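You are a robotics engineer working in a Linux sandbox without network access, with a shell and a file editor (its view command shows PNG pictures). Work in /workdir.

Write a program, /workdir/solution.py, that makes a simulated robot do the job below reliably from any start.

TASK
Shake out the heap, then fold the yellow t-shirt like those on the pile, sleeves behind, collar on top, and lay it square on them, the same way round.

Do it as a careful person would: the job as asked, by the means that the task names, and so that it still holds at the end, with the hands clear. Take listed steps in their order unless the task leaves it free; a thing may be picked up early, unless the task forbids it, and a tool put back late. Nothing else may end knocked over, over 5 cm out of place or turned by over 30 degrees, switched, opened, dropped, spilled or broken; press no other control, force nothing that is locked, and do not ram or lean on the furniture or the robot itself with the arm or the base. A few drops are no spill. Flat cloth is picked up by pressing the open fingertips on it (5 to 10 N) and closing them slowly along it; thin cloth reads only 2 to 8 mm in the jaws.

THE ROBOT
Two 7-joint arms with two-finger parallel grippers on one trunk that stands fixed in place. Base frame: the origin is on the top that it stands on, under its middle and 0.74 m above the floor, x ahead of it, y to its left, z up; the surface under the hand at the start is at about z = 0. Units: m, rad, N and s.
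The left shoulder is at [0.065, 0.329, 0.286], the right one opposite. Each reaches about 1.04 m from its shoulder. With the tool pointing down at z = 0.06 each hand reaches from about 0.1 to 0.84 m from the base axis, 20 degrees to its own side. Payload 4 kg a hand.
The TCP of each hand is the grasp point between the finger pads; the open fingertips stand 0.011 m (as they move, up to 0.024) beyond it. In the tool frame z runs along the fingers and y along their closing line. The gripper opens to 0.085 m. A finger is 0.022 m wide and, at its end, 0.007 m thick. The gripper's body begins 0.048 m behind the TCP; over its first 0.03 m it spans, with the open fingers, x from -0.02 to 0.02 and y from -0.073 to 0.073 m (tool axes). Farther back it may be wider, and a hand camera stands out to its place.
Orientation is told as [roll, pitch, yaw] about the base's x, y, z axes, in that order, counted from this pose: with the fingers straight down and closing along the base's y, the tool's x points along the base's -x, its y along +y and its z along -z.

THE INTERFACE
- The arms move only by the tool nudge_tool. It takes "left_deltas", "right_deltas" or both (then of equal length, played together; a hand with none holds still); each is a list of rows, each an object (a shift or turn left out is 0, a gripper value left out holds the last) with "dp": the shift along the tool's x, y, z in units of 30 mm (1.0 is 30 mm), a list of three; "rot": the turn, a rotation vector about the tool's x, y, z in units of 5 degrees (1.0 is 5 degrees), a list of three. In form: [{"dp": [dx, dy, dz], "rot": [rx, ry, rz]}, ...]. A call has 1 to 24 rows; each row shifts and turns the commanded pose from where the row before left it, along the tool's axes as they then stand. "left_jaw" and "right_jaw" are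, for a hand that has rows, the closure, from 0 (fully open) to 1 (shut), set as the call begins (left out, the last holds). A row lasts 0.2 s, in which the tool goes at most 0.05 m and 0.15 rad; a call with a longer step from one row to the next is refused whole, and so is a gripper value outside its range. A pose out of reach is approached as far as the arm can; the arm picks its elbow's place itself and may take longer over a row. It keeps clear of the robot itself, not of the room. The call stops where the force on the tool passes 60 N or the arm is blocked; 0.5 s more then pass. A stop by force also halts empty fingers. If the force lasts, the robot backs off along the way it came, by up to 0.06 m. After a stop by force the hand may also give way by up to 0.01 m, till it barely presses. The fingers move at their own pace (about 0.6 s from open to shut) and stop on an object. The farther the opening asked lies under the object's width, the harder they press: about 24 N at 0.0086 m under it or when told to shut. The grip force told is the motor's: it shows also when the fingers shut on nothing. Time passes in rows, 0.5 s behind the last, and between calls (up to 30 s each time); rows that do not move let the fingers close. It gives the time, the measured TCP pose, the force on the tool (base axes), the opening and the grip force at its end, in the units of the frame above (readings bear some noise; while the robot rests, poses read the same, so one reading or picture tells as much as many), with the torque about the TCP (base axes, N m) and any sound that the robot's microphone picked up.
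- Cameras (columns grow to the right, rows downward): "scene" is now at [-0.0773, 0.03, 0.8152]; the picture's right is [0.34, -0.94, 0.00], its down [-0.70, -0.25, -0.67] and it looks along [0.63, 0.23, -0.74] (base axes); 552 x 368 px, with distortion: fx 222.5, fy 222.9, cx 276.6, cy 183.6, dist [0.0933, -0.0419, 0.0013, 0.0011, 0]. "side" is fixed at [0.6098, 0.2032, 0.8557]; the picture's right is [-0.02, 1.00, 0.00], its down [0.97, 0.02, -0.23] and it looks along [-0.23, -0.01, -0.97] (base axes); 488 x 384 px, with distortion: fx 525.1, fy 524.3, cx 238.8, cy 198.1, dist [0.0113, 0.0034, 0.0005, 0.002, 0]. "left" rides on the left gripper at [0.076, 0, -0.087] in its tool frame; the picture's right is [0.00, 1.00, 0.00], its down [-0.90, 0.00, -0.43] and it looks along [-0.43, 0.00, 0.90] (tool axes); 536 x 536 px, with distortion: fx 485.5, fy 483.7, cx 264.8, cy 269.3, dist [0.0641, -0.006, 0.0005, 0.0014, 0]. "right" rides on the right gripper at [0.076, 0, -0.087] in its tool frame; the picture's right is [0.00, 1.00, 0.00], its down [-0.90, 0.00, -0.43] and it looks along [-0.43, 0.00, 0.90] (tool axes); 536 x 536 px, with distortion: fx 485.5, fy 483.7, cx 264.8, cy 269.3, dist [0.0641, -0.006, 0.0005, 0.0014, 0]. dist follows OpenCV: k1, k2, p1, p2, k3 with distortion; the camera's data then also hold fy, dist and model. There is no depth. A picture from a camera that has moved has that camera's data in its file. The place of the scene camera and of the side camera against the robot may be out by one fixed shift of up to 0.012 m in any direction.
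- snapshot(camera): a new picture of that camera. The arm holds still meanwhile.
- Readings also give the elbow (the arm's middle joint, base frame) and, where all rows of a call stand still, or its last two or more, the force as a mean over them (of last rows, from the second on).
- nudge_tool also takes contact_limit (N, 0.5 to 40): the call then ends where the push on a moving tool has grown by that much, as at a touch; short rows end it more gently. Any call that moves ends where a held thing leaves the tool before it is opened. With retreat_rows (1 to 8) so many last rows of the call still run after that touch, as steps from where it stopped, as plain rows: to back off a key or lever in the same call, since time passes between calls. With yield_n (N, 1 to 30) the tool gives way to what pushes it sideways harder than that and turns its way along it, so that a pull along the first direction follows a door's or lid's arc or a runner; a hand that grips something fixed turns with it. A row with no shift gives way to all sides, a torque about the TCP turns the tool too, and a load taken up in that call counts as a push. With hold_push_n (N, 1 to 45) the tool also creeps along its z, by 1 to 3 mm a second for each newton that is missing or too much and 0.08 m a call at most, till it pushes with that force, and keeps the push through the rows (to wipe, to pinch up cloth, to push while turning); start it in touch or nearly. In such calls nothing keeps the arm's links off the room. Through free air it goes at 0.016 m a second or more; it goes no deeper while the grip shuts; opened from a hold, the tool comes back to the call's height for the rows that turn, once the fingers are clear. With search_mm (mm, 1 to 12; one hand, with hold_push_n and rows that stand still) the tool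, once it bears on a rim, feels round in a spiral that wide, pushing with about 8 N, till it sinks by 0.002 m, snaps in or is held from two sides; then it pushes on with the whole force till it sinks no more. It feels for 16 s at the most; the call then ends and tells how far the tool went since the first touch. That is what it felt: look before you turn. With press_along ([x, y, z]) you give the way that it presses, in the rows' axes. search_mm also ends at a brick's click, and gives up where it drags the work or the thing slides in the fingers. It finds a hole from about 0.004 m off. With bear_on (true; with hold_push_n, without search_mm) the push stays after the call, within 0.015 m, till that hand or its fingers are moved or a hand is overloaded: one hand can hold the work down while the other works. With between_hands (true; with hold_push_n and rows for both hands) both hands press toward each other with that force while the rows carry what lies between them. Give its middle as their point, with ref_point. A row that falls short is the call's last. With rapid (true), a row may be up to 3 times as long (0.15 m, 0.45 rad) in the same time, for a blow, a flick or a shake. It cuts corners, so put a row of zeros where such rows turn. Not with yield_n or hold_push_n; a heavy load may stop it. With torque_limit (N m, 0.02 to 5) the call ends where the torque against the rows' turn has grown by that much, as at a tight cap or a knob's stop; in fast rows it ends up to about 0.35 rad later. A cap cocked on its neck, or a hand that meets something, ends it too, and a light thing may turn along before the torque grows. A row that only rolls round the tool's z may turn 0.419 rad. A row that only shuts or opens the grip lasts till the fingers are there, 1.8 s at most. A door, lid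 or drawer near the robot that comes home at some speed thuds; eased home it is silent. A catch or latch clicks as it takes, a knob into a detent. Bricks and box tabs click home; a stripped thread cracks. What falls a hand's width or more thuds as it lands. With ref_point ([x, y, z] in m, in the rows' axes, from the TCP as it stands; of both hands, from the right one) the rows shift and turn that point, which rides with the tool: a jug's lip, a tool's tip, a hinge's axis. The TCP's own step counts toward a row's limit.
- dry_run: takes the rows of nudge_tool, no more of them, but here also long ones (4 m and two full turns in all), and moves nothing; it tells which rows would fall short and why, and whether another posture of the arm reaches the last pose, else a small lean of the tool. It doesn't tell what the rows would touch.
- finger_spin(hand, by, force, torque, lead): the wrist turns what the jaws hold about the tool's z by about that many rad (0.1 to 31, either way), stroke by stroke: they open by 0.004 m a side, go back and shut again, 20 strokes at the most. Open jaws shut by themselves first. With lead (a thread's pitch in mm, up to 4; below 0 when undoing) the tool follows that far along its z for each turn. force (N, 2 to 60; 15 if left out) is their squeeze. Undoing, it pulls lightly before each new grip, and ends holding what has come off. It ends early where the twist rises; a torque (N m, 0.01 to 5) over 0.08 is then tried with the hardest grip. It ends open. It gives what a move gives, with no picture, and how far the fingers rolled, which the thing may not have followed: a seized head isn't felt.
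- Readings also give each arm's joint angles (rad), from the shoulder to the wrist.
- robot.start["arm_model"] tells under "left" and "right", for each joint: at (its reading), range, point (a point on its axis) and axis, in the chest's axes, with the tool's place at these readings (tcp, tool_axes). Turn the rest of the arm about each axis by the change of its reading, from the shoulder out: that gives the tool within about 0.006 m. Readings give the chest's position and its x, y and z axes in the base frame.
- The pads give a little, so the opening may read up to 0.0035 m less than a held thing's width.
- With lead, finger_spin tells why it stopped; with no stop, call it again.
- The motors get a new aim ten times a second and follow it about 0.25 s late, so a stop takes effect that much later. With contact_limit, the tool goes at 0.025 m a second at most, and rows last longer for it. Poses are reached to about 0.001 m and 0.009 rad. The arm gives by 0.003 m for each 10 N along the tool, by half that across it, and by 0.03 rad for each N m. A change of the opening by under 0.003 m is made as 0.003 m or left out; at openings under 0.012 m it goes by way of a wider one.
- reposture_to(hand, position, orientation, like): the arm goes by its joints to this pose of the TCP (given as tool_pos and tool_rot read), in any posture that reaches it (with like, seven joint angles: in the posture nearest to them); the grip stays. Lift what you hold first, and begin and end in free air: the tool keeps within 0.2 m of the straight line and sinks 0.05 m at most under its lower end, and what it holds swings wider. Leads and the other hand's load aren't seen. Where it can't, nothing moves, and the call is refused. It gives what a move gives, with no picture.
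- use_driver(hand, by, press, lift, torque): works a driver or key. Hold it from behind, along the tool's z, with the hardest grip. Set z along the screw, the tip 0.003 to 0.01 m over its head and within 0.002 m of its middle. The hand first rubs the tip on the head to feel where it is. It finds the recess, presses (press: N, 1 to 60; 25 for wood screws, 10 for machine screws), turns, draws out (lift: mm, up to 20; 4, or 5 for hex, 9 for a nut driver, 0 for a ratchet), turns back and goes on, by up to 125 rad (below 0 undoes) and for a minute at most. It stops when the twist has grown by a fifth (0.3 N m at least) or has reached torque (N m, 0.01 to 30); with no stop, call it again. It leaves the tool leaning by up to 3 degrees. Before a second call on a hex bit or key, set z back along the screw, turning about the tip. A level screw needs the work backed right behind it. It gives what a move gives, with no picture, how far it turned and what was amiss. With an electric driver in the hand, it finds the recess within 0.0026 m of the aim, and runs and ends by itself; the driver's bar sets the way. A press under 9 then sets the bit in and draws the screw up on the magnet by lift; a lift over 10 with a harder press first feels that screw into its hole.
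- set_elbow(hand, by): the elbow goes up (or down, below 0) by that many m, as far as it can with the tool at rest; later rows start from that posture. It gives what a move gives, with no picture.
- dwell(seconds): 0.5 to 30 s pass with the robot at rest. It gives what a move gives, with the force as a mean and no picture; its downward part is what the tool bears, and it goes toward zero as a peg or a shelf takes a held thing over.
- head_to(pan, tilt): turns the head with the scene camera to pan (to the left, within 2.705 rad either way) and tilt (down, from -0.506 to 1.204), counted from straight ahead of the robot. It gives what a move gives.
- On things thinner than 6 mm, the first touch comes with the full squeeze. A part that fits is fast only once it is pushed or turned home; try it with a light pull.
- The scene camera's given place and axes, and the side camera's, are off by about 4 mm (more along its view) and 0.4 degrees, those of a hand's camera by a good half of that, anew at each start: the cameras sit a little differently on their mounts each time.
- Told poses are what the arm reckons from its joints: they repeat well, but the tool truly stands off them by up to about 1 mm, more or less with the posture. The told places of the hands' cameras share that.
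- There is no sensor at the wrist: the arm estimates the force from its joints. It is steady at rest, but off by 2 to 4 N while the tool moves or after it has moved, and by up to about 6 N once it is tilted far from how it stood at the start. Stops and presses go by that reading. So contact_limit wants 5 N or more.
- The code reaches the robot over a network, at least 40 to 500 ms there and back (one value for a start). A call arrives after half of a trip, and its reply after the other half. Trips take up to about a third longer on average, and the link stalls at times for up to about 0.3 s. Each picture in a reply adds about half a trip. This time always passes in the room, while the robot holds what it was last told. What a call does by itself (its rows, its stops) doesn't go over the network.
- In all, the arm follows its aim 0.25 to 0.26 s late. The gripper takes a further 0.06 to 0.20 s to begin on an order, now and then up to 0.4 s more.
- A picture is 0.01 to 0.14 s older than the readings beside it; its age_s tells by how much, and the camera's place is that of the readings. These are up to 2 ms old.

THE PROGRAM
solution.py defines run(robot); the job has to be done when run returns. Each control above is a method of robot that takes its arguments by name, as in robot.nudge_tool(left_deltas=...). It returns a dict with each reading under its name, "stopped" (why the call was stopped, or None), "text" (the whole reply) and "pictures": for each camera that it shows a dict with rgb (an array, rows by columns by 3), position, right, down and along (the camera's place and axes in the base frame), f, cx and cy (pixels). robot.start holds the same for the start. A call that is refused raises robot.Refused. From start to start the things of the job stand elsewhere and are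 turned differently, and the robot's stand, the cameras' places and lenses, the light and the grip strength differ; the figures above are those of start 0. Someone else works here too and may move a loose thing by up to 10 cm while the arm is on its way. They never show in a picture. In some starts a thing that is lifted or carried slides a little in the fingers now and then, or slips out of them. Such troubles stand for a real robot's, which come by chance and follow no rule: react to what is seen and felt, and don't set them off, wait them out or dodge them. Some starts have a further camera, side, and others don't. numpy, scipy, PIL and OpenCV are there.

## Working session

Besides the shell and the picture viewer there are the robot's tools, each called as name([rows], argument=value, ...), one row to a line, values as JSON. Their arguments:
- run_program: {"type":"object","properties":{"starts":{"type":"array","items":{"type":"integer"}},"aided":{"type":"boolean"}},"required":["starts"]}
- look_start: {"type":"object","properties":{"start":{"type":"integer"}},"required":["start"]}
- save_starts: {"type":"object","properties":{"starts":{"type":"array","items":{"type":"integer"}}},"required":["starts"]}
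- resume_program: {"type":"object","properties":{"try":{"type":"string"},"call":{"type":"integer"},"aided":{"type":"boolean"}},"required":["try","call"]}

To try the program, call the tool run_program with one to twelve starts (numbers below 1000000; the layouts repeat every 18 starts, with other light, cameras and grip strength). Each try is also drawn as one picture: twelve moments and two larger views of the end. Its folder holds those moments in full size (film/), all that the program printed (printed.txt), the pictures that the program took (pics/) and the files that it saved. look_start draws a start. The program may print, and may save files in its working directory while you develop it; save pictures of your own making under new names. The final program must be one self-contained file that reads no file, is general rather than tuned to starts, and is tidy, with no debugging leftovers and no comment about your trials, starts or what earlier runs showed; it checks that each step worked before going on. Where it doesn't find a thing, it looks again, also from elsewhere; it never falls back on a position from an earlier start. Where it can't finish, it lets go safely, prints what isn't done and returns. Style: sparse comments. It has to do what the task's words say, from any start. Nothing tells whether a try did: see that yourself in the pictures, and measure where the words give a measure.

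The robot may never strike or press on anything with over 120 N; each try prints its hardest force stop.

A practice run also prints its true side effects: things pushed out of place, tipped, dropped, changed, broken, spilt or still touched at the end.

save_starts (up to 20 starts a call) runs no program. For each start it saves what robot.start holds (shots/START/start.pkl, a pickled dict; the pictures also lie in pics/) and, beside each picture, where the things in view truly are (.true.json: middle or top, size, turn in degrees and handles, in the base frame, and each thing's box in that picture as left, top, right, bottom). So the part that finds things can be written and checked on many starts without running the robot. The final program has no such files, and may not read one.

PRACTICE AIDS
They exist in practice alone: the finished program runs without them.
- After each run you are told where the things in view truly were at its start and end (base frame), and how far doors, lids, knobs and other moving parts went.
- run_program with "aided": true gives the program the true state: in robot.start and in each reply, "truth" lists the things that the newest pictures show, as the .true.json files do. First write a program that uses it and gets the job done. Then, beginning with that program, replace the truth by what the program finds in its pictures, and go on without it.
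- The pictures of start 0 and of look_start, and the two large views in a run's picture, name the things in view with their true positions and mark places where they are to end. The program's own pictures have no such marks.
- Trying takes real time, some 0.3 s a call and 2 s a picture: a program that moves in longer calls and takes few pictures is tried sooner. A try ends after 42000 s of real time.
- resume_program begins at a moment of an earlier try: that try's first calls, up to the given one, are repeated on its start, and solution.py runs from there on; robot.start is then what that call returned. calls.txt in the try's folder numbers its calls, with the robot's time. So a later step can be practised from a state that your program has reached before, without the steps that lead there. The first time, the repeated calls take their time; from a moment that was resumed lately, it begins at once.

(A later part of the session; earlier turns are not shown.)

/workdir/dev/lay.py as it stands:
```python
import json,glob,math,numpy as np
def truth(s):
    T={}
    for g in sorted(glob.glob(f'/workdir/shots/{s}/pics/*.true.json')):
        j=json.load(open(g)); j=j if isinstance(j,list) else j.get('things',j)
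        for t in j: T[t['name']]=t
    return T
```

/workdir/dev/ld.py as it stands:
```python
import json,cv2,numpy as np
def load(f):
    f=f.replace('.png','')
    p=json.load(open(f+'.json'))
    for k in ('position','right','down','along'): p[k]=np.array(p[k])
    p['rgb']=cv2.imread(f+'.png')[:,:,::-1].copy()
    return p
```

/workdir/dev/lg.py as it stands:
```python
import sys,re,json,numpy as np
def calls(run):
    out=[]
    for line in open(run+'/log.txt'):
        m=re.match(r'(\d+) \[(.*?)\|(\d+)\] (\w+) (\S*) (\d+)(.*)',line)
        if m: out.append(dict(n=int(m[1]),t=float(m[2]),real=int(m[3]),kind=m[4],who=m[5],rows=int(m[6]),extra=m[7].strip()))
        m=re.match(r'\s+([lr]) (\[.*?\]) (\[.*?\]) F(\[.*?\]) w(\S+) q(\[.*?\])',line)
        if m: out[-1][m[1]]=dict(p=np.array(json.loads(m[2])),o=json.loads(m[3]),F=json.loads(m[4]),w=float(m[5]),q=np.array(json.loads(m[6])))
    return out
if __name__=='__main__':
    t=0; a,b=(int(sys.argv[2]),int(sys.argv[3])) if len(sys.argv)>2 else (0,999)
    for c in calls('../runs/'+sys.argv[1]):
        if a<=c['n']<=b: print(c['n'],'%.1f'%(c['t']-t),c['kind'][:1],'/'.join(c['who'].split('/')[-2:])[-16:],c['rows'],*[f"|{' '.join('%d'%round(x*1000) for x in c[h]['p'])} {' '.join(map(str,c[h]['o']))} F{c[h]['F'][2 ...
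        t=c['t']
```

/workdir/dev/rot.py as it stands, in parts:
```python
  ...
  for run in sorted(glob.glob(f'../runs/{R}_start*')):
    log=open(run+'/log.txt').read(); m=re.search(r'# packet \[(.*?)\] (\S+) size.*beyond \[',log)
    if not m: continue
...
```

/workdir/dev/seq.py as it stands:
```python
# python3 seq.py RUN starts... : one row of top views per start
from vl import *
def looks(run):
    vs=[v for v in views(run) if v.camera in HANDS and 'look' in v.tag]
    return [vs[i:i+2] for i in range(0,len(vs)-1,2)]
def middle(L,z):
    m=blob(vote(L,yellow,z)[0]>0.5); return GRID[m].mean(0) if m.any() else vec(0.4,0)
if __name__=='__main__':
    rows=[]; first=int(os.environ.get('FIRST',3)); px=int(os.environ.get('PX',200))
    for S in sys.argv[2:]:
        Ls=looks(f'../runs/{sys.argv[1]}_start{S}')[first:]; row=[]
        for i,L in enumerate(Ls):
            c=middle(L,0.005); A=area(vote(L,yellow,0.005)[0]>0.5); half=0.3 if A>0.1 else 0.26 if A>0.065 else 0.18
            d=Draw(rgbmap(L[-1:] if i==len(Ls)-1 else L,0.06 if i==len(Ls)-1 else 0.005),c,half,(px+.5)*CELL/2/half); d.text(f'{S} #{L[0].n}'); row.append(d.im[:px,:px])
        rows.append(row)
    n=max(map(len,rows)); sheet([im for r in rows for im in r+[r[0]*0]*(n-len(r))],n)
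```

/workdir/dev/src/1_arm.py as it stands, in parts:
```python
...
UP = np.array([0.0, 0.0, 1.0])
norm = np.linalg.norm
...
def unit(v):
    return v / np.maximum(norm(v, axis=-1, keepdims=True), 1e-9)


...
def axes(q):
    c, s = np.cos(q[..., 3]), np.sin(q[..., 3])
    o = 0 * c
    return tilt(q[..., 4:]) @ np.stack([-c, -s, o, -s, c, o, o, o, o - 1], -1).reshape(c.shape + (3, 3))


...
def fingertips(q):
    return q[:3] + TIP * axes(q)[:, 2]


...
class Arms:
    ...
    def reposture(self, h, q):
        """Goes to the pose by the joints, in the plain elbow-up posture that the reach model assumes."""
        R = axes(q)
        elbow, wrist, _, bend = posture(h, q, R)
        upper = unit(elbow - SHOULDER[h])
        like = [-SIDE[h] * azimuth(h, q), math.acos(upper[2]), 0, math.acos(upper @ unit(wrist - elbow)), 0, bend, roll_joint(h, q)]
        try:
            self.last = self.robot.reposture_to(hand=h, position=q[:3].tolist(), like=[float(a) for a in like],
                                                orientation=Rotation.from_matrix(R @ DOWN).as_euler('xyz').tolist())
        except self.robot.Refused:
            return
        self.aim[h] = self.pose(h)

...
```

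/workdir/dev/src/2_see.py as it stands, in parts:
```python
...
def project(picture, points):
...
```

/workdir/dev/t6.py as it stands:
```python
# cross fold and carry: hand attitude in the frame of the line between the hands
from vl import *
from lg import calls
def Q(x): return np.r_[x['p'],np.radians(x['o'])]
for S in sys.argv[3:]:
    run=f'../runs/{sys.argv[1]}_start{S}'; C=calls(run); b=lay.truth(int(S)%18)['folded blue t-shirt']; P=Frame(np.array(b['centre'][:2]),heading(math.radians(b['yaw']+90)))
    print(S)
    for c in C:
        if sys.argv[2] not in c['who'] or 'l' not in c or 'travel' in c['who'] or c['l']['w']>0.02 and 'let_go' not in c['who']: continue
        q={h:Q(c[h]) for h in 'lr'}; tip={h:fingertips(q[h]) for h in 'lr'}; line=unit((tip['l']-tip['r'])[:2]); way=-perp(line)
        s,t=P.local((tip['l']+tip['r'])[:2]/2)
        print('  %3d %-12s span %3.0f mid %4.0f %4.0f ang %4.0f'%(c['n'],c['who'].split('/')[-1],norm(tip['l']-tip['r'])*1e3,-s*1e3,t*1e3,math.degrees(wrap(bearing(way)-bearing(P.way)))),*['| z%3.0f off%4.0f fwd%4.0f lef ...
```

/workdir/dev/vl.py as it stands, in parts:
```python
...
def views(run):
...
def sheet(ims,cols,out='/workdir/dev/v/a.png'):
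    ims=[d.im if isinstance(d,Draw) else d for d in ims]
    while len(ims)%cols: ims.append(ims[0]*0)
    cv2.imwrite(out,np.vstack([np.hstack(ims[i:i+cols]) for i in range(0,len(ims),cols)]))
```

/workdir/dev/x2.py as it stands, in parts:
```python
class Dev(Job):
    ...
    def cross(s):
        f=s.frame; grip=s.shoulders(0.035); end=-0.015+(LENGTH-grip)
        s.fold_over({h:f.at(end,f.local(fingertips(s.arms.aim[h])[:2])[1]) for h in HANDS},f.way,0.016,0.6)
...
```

View /workdir/dev/v/a.png

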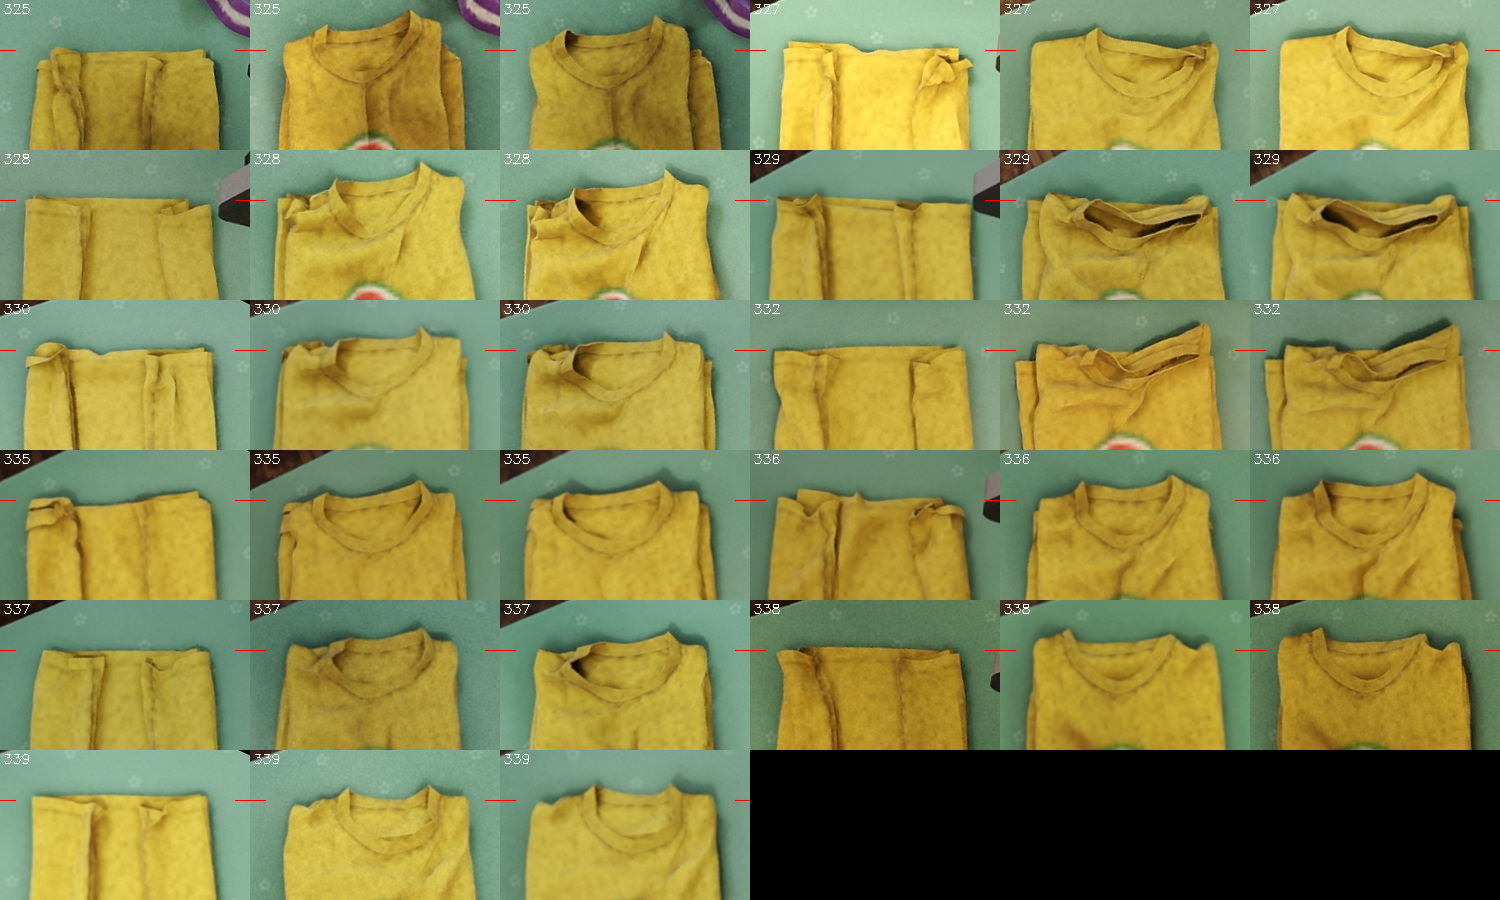

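```bash
cd /workdir/dev; cat > hs.py <<'E'
# lifted / hanging / stretched packet as the scene camera sees it
from seq import *
ims=[]
for S in sys.argv[2:]:
    run=f'../runs/{sys.argv[1]}_start{S}'; vs=views(run); log=open(run+'/log.txt').read(); F=[]
    for m in list(re.finditer(r'\n(.*)\n(.*)\n# (lifted|hanging|stretched).*\n(\d+) snap',log))[:4]:
        tips=[]
        for l in m[1],m[2]:
            g=re.match(r'\s+([lr]) (\[.*?\]) (\[.*?\]) F(\[.*?\]) w(\S+)',l); tips.append(fingertips(np.r_[json.loads(g[2]),np.radians(json.loads(g[3]))])); F.append(json.loads(g[4])[:2])
        v=[v for v in vs if v.n==int(m[4])][0]; mid=(tips[0]+tips[1])/2-0.08*UP; u=unit((tips[0]-tips[1])*[1,1,0]); e=unit(mid-np.array(v.picture['position'])); u=unit(u-e*(u@e)); w=np.cross(u,e); w*=np.sign(w@(UP*0.3+np.cross(u,UP)))
        a,b=np.meshgrid(np.linspace(0.14,-0.14,190),np.linspace(0.12,-0.12,163))
        px=project(v.picture,mid+a[...,None]*u+b[...,None]*w)[0].astype(np.float32)
        im=cv2.remap(np.ascontiguousarray(v.picture['rgb'][...,::-1]),px,None,cv2.INTER_CUBIC); cv2.putText(im,S+' %.0f'%(norm(tips[0]-tips[1])*1e3),(3,13),0,0.45,(255,255,255),1); ims.append(im)
        F[-2:]=[round(float((np.array(F[-1])-F[-2])@unit((tips[0]-tips[1])[:2]))/2,1)]
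    print(S,F)
sheet(ims,8)
E
python3 hs.py 015 325 327 328 329 330 332 335 336 337 338 339
```

```text
325 [0.2, -0.0, -0.3, 0.9]
327 [0.7, -1.3, -0.3, 1.4]
328 [1.3, 0.6, 1.0, 2.1]
329 [0.6, -0.9, 0.1, 1.3]
330 [-0.6, -0.1, -0.6, 0.2]
332 [1.8, 1.4, 1.9, 4.2]
335 [-0.6, 0.8, 0.7, 1.3]
336 [0.3, 0.9, 2.5, 2.5]
337 [0.7, -0.8, 0.2, 1.9]
338 [0.5, 0.4, 1.2, 2.3]
339 [-0.2, -0.9, -1.0, 0.2]
```

View /workdir/dev/v/a.png

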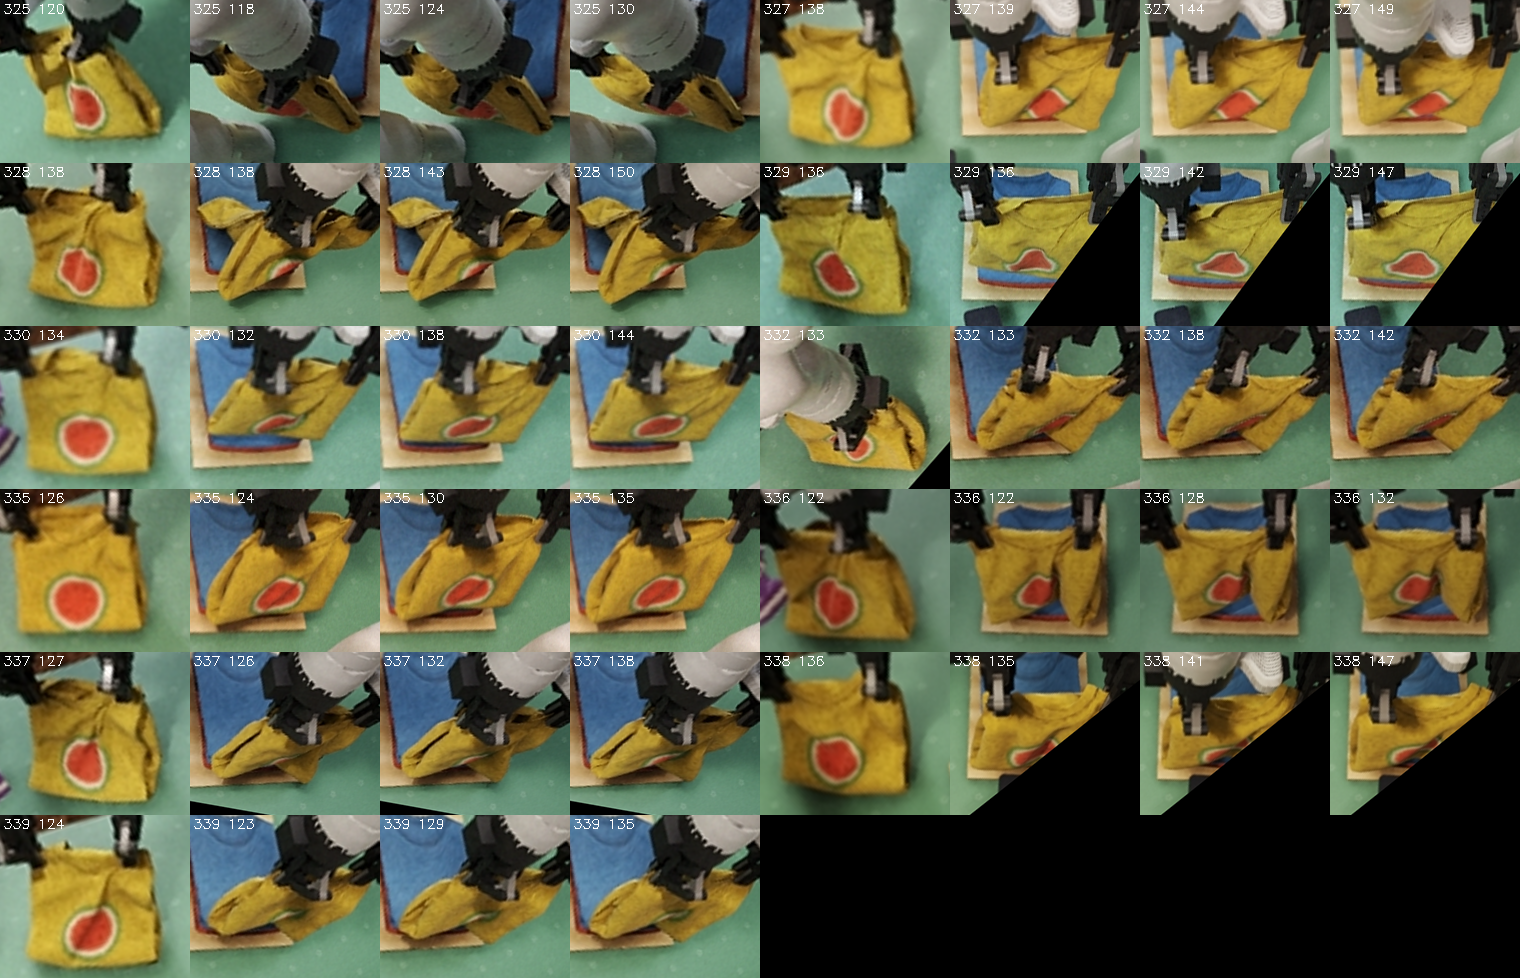

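```bash
cd /workdir/dev; ls old old/*|head -80; grep -n "def \|VAR\|variant" ../runs/006_start105/solution.py | sed -n '/class Job/,$p' | tail -50; tail -120 ../runs/006_start105/solution.py
```

```text
old/e.py
old/fake.py
old/lib.py

old:
e.py
fake.py
lib.py
src008
src009
src011
src011b
src012
src013
src014
src014b

old/src008:
1_arm.py
2_see.py
3_shape.py
4_plan.py
5_job.py
8_log.py

old/src009:
1_arm.py
2_see.py
3_shape.py
4_plan.py
5_job.py
8_log.py
x3.py

old/src011:
1_arm.py
2_see.py
3_shape.py
4_plan.py
5_job.py
6_run.py
8_log.py
x3.py

old/src011b:
1_arm.py
2_see.py
3_shape.py
4_plan.py
5_job.py
6_run.py
8_log.py

old/src012:
1_arm.py
2_see.py
3_shape.py
4_plan.py
5_job.py
6_run.py
8_log.py

old/src013:
1_arm.py
2_see.py
3_shape.py
4_plan.py
5_job.py
6_run.py
8_log.py

old/src014:
1_arm.py
2_see.py
3_shape.py
4_plan.py
5_job.py
6_run.py
8_log.py

        for h, t in tracks.items():
            p, R = s.aim[h][:3], axes(s.aim[h]); rows = []
            for q in t:
                S = axes(q)
                rows.append({'dp': (R.T @ (q[:3] - p) / 0.03).tolist(), 'rot': (rotvec(R.T @ S) / rad(5)).tolist()})
                p, R = q[:3], S
            kw[h + '_deltas'] = rows
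            if jaws and h in jaws: kw[h + '_jaw'] = 1-jaws[h]/0.085
        s.last = s.robot.nudge_tool(**kw)
        cut = bool(s.last['stopped']) or 'out of reach' in s.last['text']
        for h, t in tracks.items():
            s.aim[h] = s.pose(h) if cut else t[-1].copy()
            if 'hold_push_n' in kw and not cut:
                s.aim[h][2] = s.pose(h)[2] - 0.0003 * kw['hold_push_n']
        s.log(tag)
        return not cut
    def play(s, tracks, jaws=None, **kw):
        n = max(len(t) for t in tracks.values())
        tracks = {h: (t + [t[-1]] * n)[:n] for h, t in tracks.items()}
        size = math.ceil(n / math.ceil(n / 24))
        for i in range(0, n, size):
            if not s.call({h: t[i:i + size] for h, t in tracks.items()}, jaws, **kw):
                return False
        return True
    def tracks(s, ways, step=0.045, turn=0.135):
        cur = {h: s.aim[h] for h in ways}; out = {h: [] for h in ways}
        count = max(len(w) for w in ways.values())
        for k, st in enumerate(np.broadcast_to(step, count)):
            nxt = {h: w[min(k, len(w) - 1)] for h, w in ways.items()}
            n = max(1, *[math.ceil(max(norm(nxt[h][:3] - cur[h][:3]) / st, norm(nxt[h][3:] - cur[h][3:]) / turn)-1e-6) for h in ways])
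            for h in ways:
                out[h] += [cur[h] + (nxt[h] - cur[h]) * i / n for i in range(1, n + 1)]
            cur = nxt
        return out
    def go(s, ways, step=0.045, turn=0.135, **kw):
        ways = {h: (w if isinstance(w, list) else [w]) for h, w in ways.items()}
        return s.play(s.tracks(ways, step, turn), **kw)
    def fast(s, ways, step=0.09, turn=0.35, **kw):
        return s.go(ways, step, turn, rapid=True, **kw)
    def jaw(s, jaws, n=3, tag='jaw', **kw):
        return s.call({h: [s.aim[h] + V(0, 0, 0.0001 * (i + 1), 0, 0, 0) for i in range(n)] for h in jaws}, jaws, tag=tag, **kw)
    def snap(s, cam):
        r = s.robot.snapshot(camera=cam)
        if r.get('truth'): s.last = dict(s.last, truth=r['truth'])
        return r['pictures'][cam]
    def head(s, pan, tilt):
        s.last = s.robot.head_to(pan=pan, tilt=tilt)
    def dwell(s,t):
        s.last = s.robot.dwell(seconds=t); s.log('dwell')
def tee(g):
    return [t for t in g.last['truth'] if 'yellow' in t['name']][0]
def pinch(g, pts, close, w=0.035, later=None, thick=0.002, pics=False, slack=0.5):
    low,cost=choose({h:pinch_options(h,pts[h],close[h],slack,later[h] if later else (),g.aim[h]) for h in pts})
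    print('pinch',pts,cost)
    over={h:raised(low[h],0.14) for h in pts}
    g.fast(over,jaws={h:w for h in pts},tag='over')
    g.go({h:[raised(low[h],0.02),raised(low[h],thick+0.002),raised(low[h],thick-0.001)] for h in pts},step=[0.045,0.01,0.002],tag='down')
    if any(not 4<g.last[h+'_force'][2]<12 for h in pts):
        g.call({h:[g.aim[h]]*3 for h in pts},hold_push_n=7,tag='press')
    if pics:
        for h in pts: g.snap(h)
    g.jaw({h:0 for h in pts})
    return {h:low[h][3] for h in pts}
def relay(g, pts, close, end, u, span, hang, shake, w=0.035, drag=0.06, step=0.045, hold=None):
    """end: middle of the held edge at the end; u: drag direction"""
    n=perp(u)
    if n@(pts['left']-pts['right'])<0: n=-n
    turn=wrap(bearing(n)-bearing(pts['left']-pts['right']))
    start=end-u*(hang+drag)
    hold=(start+end)/2 if hold is None else hold
    off={h:SIDE[h]*n*span/2 for h in HANDS}
    yaw=pinch(g,pts,close,w,{h:[(c+off[h],turn) for c in (start,end)] for h in HANDS},pics=True)
    def at(c,z,lean=V(0,0),more=0): return choose({h:free_options(h,c+off[h],z,yaw[h]+turn,lean+more*unit(c+off[h]-SHOULDER[h][:2])) for h in HANDS})[0]
    seq=route
    top=hang+0.05
    g.go(seq(choose({h:free_options(h,pts[h],0.12,yaw[h]) for h in HANDS})[0],at(hold,top,more=0.5)),tag='lift')
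    g.snap('scene');g.truth()
    if shake=='v': sh=[at(hold,top+dz,more=0.5) for dz in (0.09,-0.03,0.09,-0.03,0.09,0)]
    if shake=='h': sh=[at(hold+u*d,top,more=0.5) for d in (0.05,-0.05,0.05,-0.05,0.05,0)]
    if shake:
        g.fast(seq(*sh),step=0.149,turn=0.44,tag='shake')
        g.snap('scene');g.truth()
    g.go(seq(at(start,hang+0.02,more=0.3),at(start+u*0.05,hang-0.04,more=0.3),at(end-u*0.04,0.03,-u*0.3),at(end,0.005,-u*0.5)),step=[0.045,step,step,0.02],tag='lay')
    g.go({h:[raised(g.aim[h],0.003),raised(g.aim[h],0.006),raised(g.aim[h],0.009)] for h in HANDS},jaws={h:0.03 for h in HANDS},tag='open')
    g.go(seq(at(end+u*0.015,0.04,-u*0.4),at(end+u*0.015,0.15)),tag='away')
def look(g,c):
    g.fast(choose({h:free_options(h,c+V(0.0,SIDE[h]*0.15),0.42,SIDE[h]*math.pi,V(-0.1,0)) for h in HANDS})[0],jaws={h:0.085 for h in HANDS},tag='look')
    g.snap('left');g.snap('right')
    g.fast(choose({h:free_options(h,V(0.35,SIDE[h]*0.55),0.3,SIDE[h]*math.pi) for h in HANDS})[0],tag='aside')
    g.snap('scene');g.snap('side');g.truth()
def run(robot):
    g=Rig(robot); g.log()
    S=int(os.getcwd().split('start')[-1].split('_')[0]); v=(S-15)//18
    g.head(0.25,0.95)
    t=tee(g); c=np.array(t['own_corners'])[:,:2]; neck=V(*t['neck'][:2])
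    u=heading(rad(-11)); n=perp(u); collar=V(0.2,0.11); hem=collar+0.41*u; mid=(collar+hem)/2
    pr,pl=c[2].copy(),c[3].copy()
    # heap frame: a from corner 2 to corner 3
    a=unit(pl-pr); b=perp(a)*np.sign(perp(a)@(neck-pr))
    kind=v%4; shake='vh'[v//4%2]
    span=0.37; hang=0.30
    if kind==1: pr=pr+a*0.008+b*0.05; span=0.39; hang=0.34
    if kind==2: pr=pr+a*0.008+b*0.05; pl=pl-a*0.045+b*0.075; span=0.36; hang=0.36
    if kind==3: pl=pl+a*0.015; pr=pr-a*0.005; span=0.41
    if v>=8:
        relay(g,dict(left=pl,right=pr),dict(left=a,right=a),hem-u*0.04,u,span,hang,shake,hold=mid)
        look(g,mid); return
    relay(g,dict(left=pl,right=pr),dict(left=a,right=a),hem-u*hang,-u,span,hang,shake,hold=mid,drag=0.05)
    look(g,mid)
    c=np.array(tee(g)['own_corners'])[:,:2]
    pl,pr=(c[0],c[1]) if c[0][1]>c[1][1] else (c[1],c[0])
    m=unit(pl-pr); d=-perp(m)
    relay(g,dict(left=pl+d*0.01,right=pr+d*0.01),dict(left=d,right=d),hem,u,0.29,0.41,shake,hold=mid,drag=0.04)
    look(g,mid)
    t=tee(g); c=np.array(t['own_corners'])[:,:2]; neck=V(*t['neck'][:2])
    d=unit((c[0]+c[1])/2-neck); m=perp(d)
    half=(0.09,0.11,0.13,0.11)[kind]
    p=neck+d*(half-0.09)*0.3
    relay(g,dict(left=p+m*half,right=p-m*half),dict(left=d,right=d),collar,-u,2*half,0.41,None,hold=mid,drag=0.05)
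    look(g,mid)
```

```bash
cd /workdir; grep -il "air\b\|airfold\|air_fold" runs/*/solution.py dev/*.py dev/old/*/* | head -20; grep -n "def " runs/008_start100/solution.py | tail -32; grep -n "def " runs/007_start18/solution.py | tail -12; cat dev/x2.py | tail -90
```

```text
runs/005_start15/solution.py
runs/005_start33/solution.py
runs/005_start51/solution.py
dev/p1.py
773:    def look(self, left, right=None, height=0.58):
780:    def survey(self):
787:    def see_pile(self):
790:    def see_cloth(self, near=None, z=0.003):
804:    def check_unmoved(self, edges):
815:    def pinch(self, grips, gap=0.03, later=None, hover=0.08, thick=0.002, scoop=0.08, slack=0.3):
836:    def poses(self, points, lean=(0.0, 0.0), turn=0.0, before=None):
841:    def route(self, stops):
850:    def held(self):
854:    def turning(self, start, end, line, span, z):
860:    def check_held(self):
864:    def let_go(self, away, gap=0.03):
874:    def lay(self, grips, span, hang, end, way, line, gap, hover=0.08):
894:    def shake_out(self):
905:    def lay_from_hem(self, hem):
917:    def spread(self):
934:    def fold_over(self, ends, way, z=0.012, lean=0.5, rise=0.42):
948:    def side_edges(self, side):
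955:    def fold_side(self, side, edges):
966:    def __init__(s, robot):
968:    def note(s, *a):
970:    def __getattr__(s, name):
971:        def call(**kw):
1001:    def note(s,*a): s.robot.note(*a)
1002:    def refit(s,folded):
1006:    def retry(s,f,folded):
1012:    def shoulders(s,gap,later=None):
1016:    def later(s,way):
1019:    def cross(s):
1022:    def t1(s):
1033:    def t2(s,how):
1049:def run(robot):
229:    def rows(self, stages, step, turn):
238:    def call(self, rows, jaws=None, **options):
257:    def move(self, stages, step=0.045, jaws=None, rapid=False, holding=False):
279:    def travel(self, goal, jaws=None):
290:        def cost(way):
298:    def raise_elbows(self):
318:    def __init__(s, robot):
320:    def note(s, *a):
322:    def __getattr__(s, name):
323:        def call(**kw):
350:def run(robot):
353:    def look(targets,height=0.58):


class Dev(Job):
    def note(s,*a): s.robot.note(*a)
    def refit(s,folded):
        s.see_cloth(s.frame.at(LENGTH/2)); old=s.frame; s.frame=s.frame.fitted(s.cloth,folded,FOLD); f=s.frame
        S=np.arange(0.02,0.41,0.04)
        s.note('frame',f.hem.round(3),round(math.degrees(bearing(f.way)),1),'moved',np.round(old.local(f.at(0.2)),3),'\n#  sides',*[(f.side(s.cloth,k,S)*1000).round().astype(int) for k in (1,-1)],'\n#  ends',*(f.ends(s.cloth,np.linspace(-.08,.08,5))*1000).round().astype(int))
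    def retry(s,f,folded):
        for i in range(3):
            try: return f()
            except Missed as e:
                s.note('missed',e); s.refit(folded)
        raise Trouble('missed thrice')
    def shoulders(s,gap,later=None):
        f=s.frame; t=vec(0.068,-0.068); top=f.ends(s.cloth,t)[1]
        s.pinch({h:(f.at(a,b),f.way) for h,a,b in zip(HANDS,top,t)},gap,later,thick=0.004)
        return f.local(s.held()[0])[0]
    def later(s,way):
        P=s.pile; turn=swing(perp(way),perp(P.way))
        return {h:[(P.middle+P.way*d+SIDE[h]*perp(P.way)*0.068,turn) for d in (-0.1,0.1)] for h in HANDS}
    def cross(s):
        f=s.frame; grip=s.shoulders(0.035); end=-0.015+(LENGTH-grip)
        s.fold_over({h:f.at(end,f.local(fingertips(s.arms.aim[h])[:2])[1]) for h in HANDS},f.way,0.016,0.6)
    def t1(s):
        f=s.frame; P=s.pile; grip=s.shoulders(0.042,s.later(f.way)); u=P.way; line=perp(u); mid,span=s.held(); top=P.top; hang=grip+0.005
        far=P.middle+u*0.098; near=P.middle-u*0.108; end=P.middle+u*(0.111-(LENGTH-grip)); O=(0,0)
        up=[(f.at(grip*(1-0.75*k*k)),s.line,span,grip*k,O) for k in (0.25,0.5,0.75)]
        s.arms.move(s.route(up+s.turning(f.at(0.03),far+u*0.015,line,span,hang+top+0.025)),0.04,holding=True); s.check_held()
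        s.view('scene')
        rest=hang-0.21
        s.arms.move(s.route([(far+u*0.012,line,span,top+hang+0.005,O),(far-u*0.03,line,span,top+hang-0.022,O),(near+u*0.0,line,span,top+rest+0.012,O)]),0.03,holding=True)
        s.view('scene')
        s.arms.move(s.route([(near+u*0.06,line,span,top+rest-0.025,O),(end-u*0.035,line,span,top+0.06,-0.35*u),(end,line,span,top+0.016,-0.6*u)]),0.03,holding=True)
        s.view('scene'); s.let_go(u)
    def t2(s,how):
        f=s.frame; P=s.pile; u=P.way; line=perp(u); top=P.top; O=(0,0)
        lo,hi=f.ends(s.cloth,np.linspace(-0.07,0.07,15)); tip,fold=lo.min(),np.median(hi)
        t=vec(0.066,-0.066); e=f.ends(s.cloth,t)[0]; s.note('packet',tip,fold,e)
        if how=='a': s.pinch({h:(f.at(a,b),-f.way) for h,a,b in zip(HANDS,e,t)},0.048,s.later(f.way),thick=0.007,scoop=0.17)
        if how=='b': s.pinch({h:(f.at(a+0.014,b),-f.way) for h,a,b in zip(HANDS,e,t)},0.04,s.later(f.way),thick=0.008,scoop=0)
        if how=='c':
            a=e.mean()+0.028; s.pinch({h:(f.at(a,SIDE[h]*f.side(s.cloth,SIDE[h],a)[0]),-SIDE[h]*f.across) for h in HANDS},0.035,s.later(f.way),thick=0.007,scoop=0.25)
        mid,span=s.held(); grip=f.local(mid)[0]; hang=fold-grip; L=fold-tip
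        near=P.middle-u*L/2; end=near+u*hang; lean=0.1 if how=='c' else 0.6
        up=[(f.at(fold-hang*math.cos(a)*0.92),s.line,span,hang*math.sin(a)*0.92,O) for a in (0.35,0.7,1.1)]
        s.arms.move(s.route(up+s.turning(f.at(fold),near,line,span,hang+top+0.035)),0.035,holding=True); s.check_held()
        s.view('scene')
        arc=[(near+u*hang*math.cos(a)*k,line,span,top+0.008+hang*math.sin(a)*k,-u*lean*math.cos(a)) for a,k in ((1.45,1.0),(1.1,0.94),(0.7,0.93),(0.3,0.96))]
        s.arms.move(s.route(arc+[(end,line,span,top+0.012,-u*lean)]),0.03,holding=True)
        s.view('scene'); s.let_go(0*u if how=='c' else u,0.04)
def run(robot):
    robot=Logged(robot); g=Dev(robot); v=VARIANT[START]
    try:
        g.survey(); g.see_pile(); P=g.pile; g.note('pile',P.middle,P.way,P.top,P.length,P.width)
        g.spread(); g.note('flat'); folded=()
        for side in (1,-1):
            if v[0]=='2': g.retry(lambda:g.fold_side(side,g.side_edges(side)),folded)
            else:
                for i in ((1,0) if v[0]=='s' else (0,1)):
                    g.retry(lambda:g.fold_side(side,g.side_edges(side)[i:i+1]),folded)
                    if i==(1 if v[0]=='s' else 0): g.see_cloth()
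            folded+=(side,); g.refit(folded)
        if v[1]=='1': g.retry(g.t1,folded)
        else:
            g.retry(g.cross,folded); g.see_cloth(g.frame.at(0.1),0.006); g.t2(v[1])
        g.look(g.pile.middle,height=0.45)
    except Trouble as e:
        g.note('TROUBLE',e); g.view('scene')
VARIANT={28:"21",46:"2a",64:"2b",82:"2c",47:"21",65:"2a",83:"2c",43:"21",61:"sa",101:"h1",100:"s1",119:"ha"}
```

```bash
cd /workdir/runs; for r in 014_* 015_*; do echo -n "${r: -3} "; sed '/fold_across\/pinch/q' $r/log.txt | grep "^# frame" | tail -1 | sed 's/.*sides//' | tr -s ' '; echo; done | grep -v '^$'; cd ../dev; python3 t6.py 015 fold_across 327 328 329 330 332 335 337 338 339 | cut -c1-170
```

```text
306  [ 99 99 101 97 95 93 93 93 93 91] [86 90 93 95 97 97 97 97 97 93] ends [-1 3 -3] [430 424 421]
307  [101 100 100 100 99 97 95 96 98 97] [83 87 87 90 88 88 87 87 86 84] ends [-3 0 -2] [432 426 429]
308  [108 103 103 102 102 99 95 96 94 93] [87 91 92 94 95 97 98 98 97 96] ends [-5 -3 -3] [430 424 428]
309  [84 90 92 93 93 91 90 91 90 88] [88 90 92 94 96 96 95 95 94 90] ends [-4 16 5] [425 419 414]
310  [85 93 96 98 98 96 95 94 91 89] [ 97 98 102 103 101 100 96 96 96 92] ends [ 3 -1 -2] [426 422 423]
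312  [93 91 93 93 91 89 87 87 87 87] [88 90 92 92 94 95 93 95 95 92] ends [-3 -1 3] [430 423 421]
313  [87 91 92 91 90 87 86 85 84 83] [ 93 96 97 98 99 100 99 100 99 95] ends [ 0 14 -3] [428 420 417]
314  [82 86 86 86 85 85 81 80 80 76] [ 96 101 103 105 103 101 101 99 99 93] ends [11 14 -2] [425 418 412]
315  [86 93 94 93 93 93 90 89 90 85] [103 104 105 104 104 103 102 101 99 96] ends [ 2 -1 -2] [430 424 424]
320  [100 102 102 103 101 99 98 96 98 99] [85 88 92 94 94 93 92 90 92 90] ends [-2 -2 -1] [427 425 426]
322  [92 91 93 92 91 91 88 86 84 81] [ 90 93 98 100 101 102 102 101 101 97] ends [0 0 4] [429 422 418]
323  [105 101 102 100 96 92 88 87 86 85] [92 93 94 98 98 98 97 99 97 94] ends [-1 0 -2] [432 425 423]
325  [84 87 91 91 89 89 87 85 83 79] [93 96 96 96 92 86 83 83 83 81] ends [ 1 1 -3] [425 421 421]
327  [93 94 96 95 95 95 94 93 97 96] [ 87 88 91 96 99 102 102 102 100 95] ends [-1 4 -3] [428 422 421]
328  [89 92 94 95 94 94 94 95 94 93] [ 98 97 100 101 105 106 104 101 97 92] ends [-2 -2 -6] [430 425 425]
329  [100 103 103 101 98 96 93 88 88 87] [ 92 94 96 98 100 102 102 102 99 92] ends [2 3 1] [424 420 419]
330  [ 99 101 102 100 94 93 89 88 88 85] [81 85 88 90 91 91 88 88 89 86] ends [-4 2 -2] [426 421 424]
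332  [93 89 93 94 92 92 93 93 96 98] [ 97 99 103 102 100 97 95 97 94 92] ends [-3 -3 0] [431 425 425]
334 
335  [94 93 91 91 91 89 86 86 84 79] [87 89 92 94 94 94 92 91 90 88] ends [-5 6 1] [427 420 420]
336  [91 95 99 96 94 91 88 88 87 87] [ 90 92 97 100 101 101 97 98 95 90] ends [ 0 4 -6] [427 422 419]
337  [84 90 91 92 90 91 89 88 88 87] [89 92 94 96 97 97 95 92 90 86] ends [-3 -1 -2] [430 425 425]
338  [93 92 96 94 91 90 87 87 87 86] [ 87 93 94 97 100 101 102 103 103 101] ends [ 0 -2 -1] [431 424 425]
339  [ 92 92 94 98 100 100 100 100 104 97] [80 84 89 91 91 93 91 92 92 88] ends [-4 -2 -3] [429 426 426]
327
   93 pinch        span 148 mid  -44  364 ang  -31 | z  8 off -12 fwd  -3 left -26 w 4.4 | z  4 off  -0 fwd   7 left   0 w 4.0 
   94 fold_over    span 156 mid  273  212 ang  -25 | z 21 off  17 fwd   2 left -25 w 4.0 | z 17 off   5 fwd  -5 left  -0 w 3.6 
   95 let_go       span 157 mid  318  190 ang  -25 | z 88 off  17 fwd   2 left -24 w30.0 | z 78 off   5 fwd  -5 left  -0 w29.6 
328
   88 pinch        span 147 mid  134  419 ang  -61 | z  5 off  -9 fwd   4 left -12 w 6.1 | z  3 off   3 fwd   7 left   1 w 4.4 
   89 fold_over    span 154 mid  317  119 ang  -59 | z 21 off  12 fwd  -4 left  -9 w 3.2 | z 16 off   1 fwd  -6 left  -0 w 4.4 
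   90 let_go       span 155 mid  343   76 ang  -59 | z 84 off  12 fwd  -3 left  -9 w30.4 | z 77 off   1 fwd  -6 left  -0 w30.4 
329
   92 pinch        span 138 mid  -82  346 ang  -18 | z  6 off -14 fwd   1 left -21 w 4.3 | z  4 off  -3 fwd   6 left   0 w 4.3 
   93 fold_over    span 147 mid  253  255 ang  -15 | z 21 off  17 fwd   0 left -20 w 4.1 | z 16 off   5 fwd  -6 left   0 w 4.1 
   94 let_go       span 148 mid  301  242 ang  -15 | z 88 off  17 fwd   0 left -20 w30.0 | z 78 off   6 fwd  -6 left   0 w30.0 
330
   88 pinch        span 125 mid   40  359 ang  -33 | z  6 off -15 fwd   2 left -17 w 4.0 | z  5 off   1 fwd   7 left   1 w 6.5 
   89 fold_over    span 134 mid  342  174 ang  -30 | z 20 off  16 fwd  -2 left -15 w 4.0 | z 17 off  -1 fwd  -5 left   0 w 6.0 
   90 let_go       span 135 mid  384  149 ang  -31 | z 85 off  17 fwd  -2 left -14 w30.0 | z 79 off  -0 fwd  -5 left   0 w30.0 
332
   91 pinch        span 150 mid   93  545 ang  -97 | z  5 off -12 fwd   4 left -17 w 4.6 | z  6 off  -6 fwd   4 left -16 w 4.6 
   92 fold_over    span 159 mid   82  196 ang  -92 | z 21 off  17 fwd  -4 left -21 w 4.2 | z 18 off  11 fwd  -2 left -15 w 4.2 
   93 let_go       span 160 mid   80  146 ang  -91 | z 89 off  16 fwd  -4 left -21 w30.0 | z 82 off  10 fwd  -3 left -15 w30.0 
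335
   88 pinch        span 123 mid   -7  373 ang  -29 | z  4 off   1 fwd   6 left  -5 w 6.9 | z  5 off   1 fwd   7 left  11 w 6.9 
   89 fold_over    span 132 mid  307  205 ang  -28 | z 21 off  -0 fwd  -2 left -11 w 3.2 | z 18 off  -0 fwd  -5 left  11 w 5.6 
   90 let_go       span 132 mid  350  182 ang  -28 | z 85 off  -0 fwd   6 left -15 w30.0 | z 82 off  -0 fwd  -5 left  11 w29.5 
337
   88 pinch        span 131 mid  152  365 ang  -57 | z  5 off  -8 fwd   6 left -12 w 3.9 | z  4 off   4 fwd   6 left   1 w 6.2 
   89 fold_over    span 140 mid  365   79 ang  -54 | z 19 off  12 fwd  -1 left -17 w 3.9 | z 17 off   1 fwd  -5 left  -0 w 3.9 
   90 let_go       span 140 mid  395   39 ang  -54 | z 85 off  12 fwd  -1 left -17 w30.0 | z 81 off   1 fwd  -8 left   6 w30.0 
338
   91 pinch        span 143 mid  -19  321 ang  -23 | z  8 off -15 fwd   0 left -27 w 6.8 | z  8 off  20 fwd  -3 left  26 w 3.6 
   92 fold_over    span 151 mid  313  196 ang  -21 | z 22 off  18 fwd   2 left -25 w 6.5 | z 22 off -17 fwd   2 left  25 w 3.6 
   93 let_go       span 151 mid  360  179 ang  -20 | z 90 off  17 fwd   1 left -25 w30.2 | z 89 off -18 fwd   2 left  25 w30.2 
339
   86 pinch        span 144 mid   87  385 ang  -49 | z  5 off -14 fwd   4 left -11 w 4.1 | z  4 off   4 fwd   6 left   1 w 6.5 
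   87 fold_over    span 152 mid  333  134 ang  -46 | z 19 off  17 fwd  -3 left -10 w 4.1 | z 18 off  -0 fwd  -5 left   0 w 4.1 
   88 let_go       span 151 mid  368   98 ang  -46 | z 83 off  18 fwd   4 left  -7 w29.9 | z 79 off  -0 fwd  -5 left   0 w29.9 
```

```bash
cd /workdir/dev; cat > pz.py <<'E'
# finger heights at the packet's pinch
from vl import *
from lg import calls
def ext(w): return 0.0237-0.057*(1-math.sqrt(1-((w/2-0.005)/0.057)**2))
for R in sys.argv[1:]:
  for run in sorted(glob.glob(f'../runs/{R}_start*')):
    C=calls(run)
    for i,c in enumerate(C):
        if 'carry_packet' in c['who'] and c['who'].endswith('pinch') and 'l' in c and c['l']['w']<0.02:
            b=C[i-1]; a=C[i-2]; out=[]
            for h in 'lr':
                q=np.r_[b[h]['p'],np.radians(b[h]['o'])]; A=axes(q); w=b[h]['w']; inw=unit(np.array(b[h]['p'])[:2]-np.array(a[h]['p'])[:2]); sg=np.sign(A[:2,1]@inw)
                z=lambda k:1e3*(q[2]+ext(w)*A[2,2]+k*sg*A[2,1]*(w/2+0.0035)-0.0035*abs(A[2,1])-0.011*abs(A[2,0]))
                out.append('outer %4.1f inner %4.1f F%4.1f side %2.0f -> z%4.1f F%4.1f w%4.1f'%(z(-1),z(1),b[h]['F'][2],math.degrees(abs(A[2,0])),1e3*(c[h]['p'][2]+0.0237*A[2,2]-0.011*abs(A[2,0])),c[h]['F'][2],c[h]['w']*1e3))
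            print(run[-3:],'gap %2.0f |'%(w*1e3),' | '.join(out))
E
cat lg.py | head -20; python3 pz.py 014 015
```

```text
import sys,re,json,numpy as np
def calls(run):
    out=[]
    for line in open(run+'/log.txt'):
        m=re.match(r'(\d+) \[(.*?)\|(\d+)\] (\w+) (\S*) (\d+)(.*)',line)
        if m: out.append(dict(n=int(m[1]),t=float(m[2]),real=int(m[3]),kind=m[4],who=m[5],rows=int(m[6]),extra=m[7].strip()))
        m=re.match(r'\s+([lr]) (\[.*?\]) (\[.*?\]) F(\[.*?\]) w(\S+) q(\[.*?\])',line)
        if m: out[-1][m[1]]=dict(p=np.array(json.loads(m[2])),o=json.loads(m[3]),F=json.loads(m[4]),w=float(m[5]),q=np.array(json.loads(m[6])))
    return out
if __name__=='__main__':
    t=0; a,b=(int(sys.argv[2]),int(sys.argv[3])) if len(sys.argv)>2 else (0,999)
    for c in calls('../runs/'+sys.argv[1]):
        if a<=c['n']<=b: print(c['n'],'%.1f'%(c['t']-t),c['kind'][:1],'/'.join(c['who'].split('/')[-2:])[-16:],c['rows'],*[f"|{' '.join('%d'%round(x*1000) for x in c[h]['p'])} {' '.join(map(str,c[h]['o']))} F{c[h]['F'][2]:.0f} w{c[h]['w']*1000:.1f} q{' '.join('%.1f'%x for x in c[h]['q'])}" for h in 'lr'],c['extra'][:90])
        t=c['t']
306 gap 56 | outer  0.4 inner  9.6 F 4.2 side  0 -> z 6.3 F14.3 w 7.6 | outer  1.5 inner 10.7 F 0.1 side 11 -> z 6.2 F 5.7 w 7.2
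307 gap 68 | outer  6.1 inner 16.5 F 2.2 side  0 -> z 7.8 F 9.6 w 8.7 | outer  1.5 inner  6.5 F 4.9 side 30 -> z 3.7 F 9.4 w 5.3
307 gap 60 | outer  4.9 inner 14.2 F 2.7 side  0 -> z 7.8 F 5.6 w 8.4 | outer  1.4 inner  6.3 F 4.8 side 30 -> z 5.0 F 8.5 w 5.9
308 gap 50 | outer  3.7 inner  8.6 F 5.8 side  5 -> z 7.8 F 8.8 w 8.9 | outer  0.1 inner  8.1 F 5.2 side 16 -> z 5.0 F10.1 w 8.1
309 gap 48 | outer  1.6 inner  9.8 F 1.3 side  5 -> z 8.0 F10.9 w 7.6 | outer  2.6 inner 10.6 F 1.8 side  5 -> z 8.3 F 8.2 w 9.7
310 gap 63 | outer  0.8 inner 10.4 F 3.6 side  4 -> z 5.2 F13.3 w 8.0 | outer  2.7 inner 13.5 F 1.5 side  5 -> z 7.5 F10.3 w 9.3
312 gap 63 | outer  0.7 inner 11.0 F 4.8 side  4 -> z 6.5 F14.2 w 8.0 | outer  0.8 inner 11.2 F 2.2 side  0 -> z 6.9 F11.7 w 9.3
313 gap 71 | outer  3.8 inner 15.8 F 0.7 side  5 -> z 7.5 F 8.8 w 8.8 | outer  0.7 inner 11.4 F 2.8 side  5 -> z 4.8 F15.1 w 8.8
314 gap 63 | outer  1.4 inner 11.7 F 3.5 side  1 -> z 7.2 F17.0 w 9.9 | outer  7.9 inner 18.5 F-0.3 side 11 -> z 9.1 F 0.9 w 9.9
315 gap 58 | outer  0.4 inner 10.4 F 0.9 side  0 -> z 7.3 F11.7 w 7.3 | outer  0.6 inner  9.8 F 6.3 side  0 -> z 7.6 F17.1 w 6.5
320 gap 70 | outer -0.4 inner 10.3 F 0.6 side  5 -> z 5.0 F13.4 w 8.8 | outer  2.4 inner 13.5 F-0.3 side  5 -> z 5.9 F 8.1 w 7.6
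322 gap 50 | outer  1.0 inner  9.3 F 2.9 side  0 -> z 6.2 F 9.7 w 7.9 | outer  0.5 inner  8.9 F 3.2 side  0 -> z 6.3 F10.8 w 6.7
323 gap 62 | outer  0.4 inner  9.8 F 5.3 side  5 -> z 4.7 F15.2 w 7.9 | outer  4.5 inner 14.8 F 1.3 side  5 -> z 7.2 F 7.0 w 9.2
325 gap 52 | outer  0.6 inner  9.3 F 6.3 side  0 -> z 6.6 F15.3 w 8.4 | outer  1.9 inner  5.7 F 4.4 side 25 -> z 5.2 F 8.3 w 7.2
325 gap 64 | outer  2.7 inner 12.7 F 2.8 side  0 -> z 6.6 F12.2 w11.2 | outer  5.0 inner  9.7 F 2.8 side 30 -> z 6.8 F 6.7 w 8.4
325 gap 61 | outer  2.3 inner 11.9 F 4.9 side  0 -> z 6.6 F12.7 w11.6 | outer  5.0 inner 10.0 F 2.2 side 34 -> z 7.3 F 5.6 w10.0
325 gap 64 | outer  2.9 inner 12.9 F 2.2 side  1 -> z 6.8 F13.6 w13.6 | outer  4.8 inner  9.7 F 3.3 side 34 -> z 7.9 F 7.6 w10.8
327 gap 52 | outer  0.7 inner  9.5 F 3.0 side  5 -> z 6.4 F12.0 w 8.8 | outer  0.8 inner  9.6 F 3.4 side  5 -> z 5.4 F11.4 w 8.8
328 gap 56 | outer  0.9 inner  9.3 F 4.0 side  5 -> z 5.3 F12.6 w 7.1 | outer  0.6 inner  9.3 F 5.0 side  5 -> z 6.0 F11.2 w 8.0
329 gap 49 | outer  0.4 inner  8.7 F 4.8 side  5 -> z 5.6 F11.9 w 8.1 | outer  0.8 inner  9.0 F 4.5 side  6 -> z 7.3 F10.5 w 7.3
329 gap 64 | outer  3.3 inner 14.1 F 1.2 side  5 -> z 7.7 F11.1 w10.5 | outer  1.0 inner 11.9 F 2.9 side  5 -> z 7.3 F14.2 w 8.9
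329 gap 60 | outer  0.4 inner 10.5 F 3.8 side  5 -> z 6.3 F13.8 w10.5 | outer  4.0 inner 13.8 F 0.3 side 10 -> z 7.7 F 6.6 w10.5
329 gap 62 | outer  1.6 inner 12.2 F 2.1 side  5 -> z 6.7 F11.2 w10.5 | outer  4.4 inner 15.1 F 1.4 side 15 -> z 8.5 F 5.8 w10.5
330 gap 51 | outer  0.2 inner  9.1 F 1.2 side  5 -> z 5.5 F 7.9 w 8.5 | outer  0.9 inner  8.8 F 6.5 side  5 -> z 6.6 F12.4 w 7.5
332 gap 50 | outer  0.5 inner  9.0 F 2.5 side 20 -> z 5.2 F 8.5 w 4.9 | outer -0.0 inner  8.4 F 1.4 side 15 -> z 5.0 F10.0 w 8.4
332 gap 65 | outer  0.8 inner 11.2 F 4.0 side  4 -> z 5.7 F15.8 w 8.4 | outer  0.1 inner 10.6 F 6.3 side 11 -> z 4.3 F15.2 w 9.9
335 gap 49 | outer  0.8 inner  8.8 F 3.5 side 16 -> z 6.4 F 8.1 w10.4 | outer  0.1 inner  8.4 F 5.3 side  1 -> z 6.4 F12.0 w 7.6
336 gap 53 | outer  1.1 inner  8.9 F 4.3 side  5 -> z 5.3 F11.1 w 4.7 | outer  1.3 inner  9.7 F 5.0 side  5 -> z 7.5 F12.6 w 8.0
336 gap 59 | outer  1.0 inner  9.7 F 5.5 side  5 -> z 5.8 F14.9 w 6.8 | outer  1.5 inner 10.3 F 5.5 side 11 -> z 7.1 F13.1 w 7.6
337 gap 48 | outer  0.6 inner  8.1 F 4.8 side  5 -> z 4.6 F10.9 w 7.0 | outer  0.1 inner  8.2 F 4.2 side 11 -> z 5.0 F 9.8 w 8.2
338 gap 57 | outer  1.6 inner 11.6 F 2.0 side  5 -> z 7.2 F10.3 w10.1 | outer  0.4 inner  9.2 F 2.1 side 11 -> z 6.1 F10.6 w 6.5
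339 gap 50 | outer  0.3 inner  8.2 F 3.7 side 10 -> z 5.3 F 7.3 w 5.4 | outer  1.3 inner  9.1 F 3.7 side  5 -> z 6.4 F10.4 w 7.1
```

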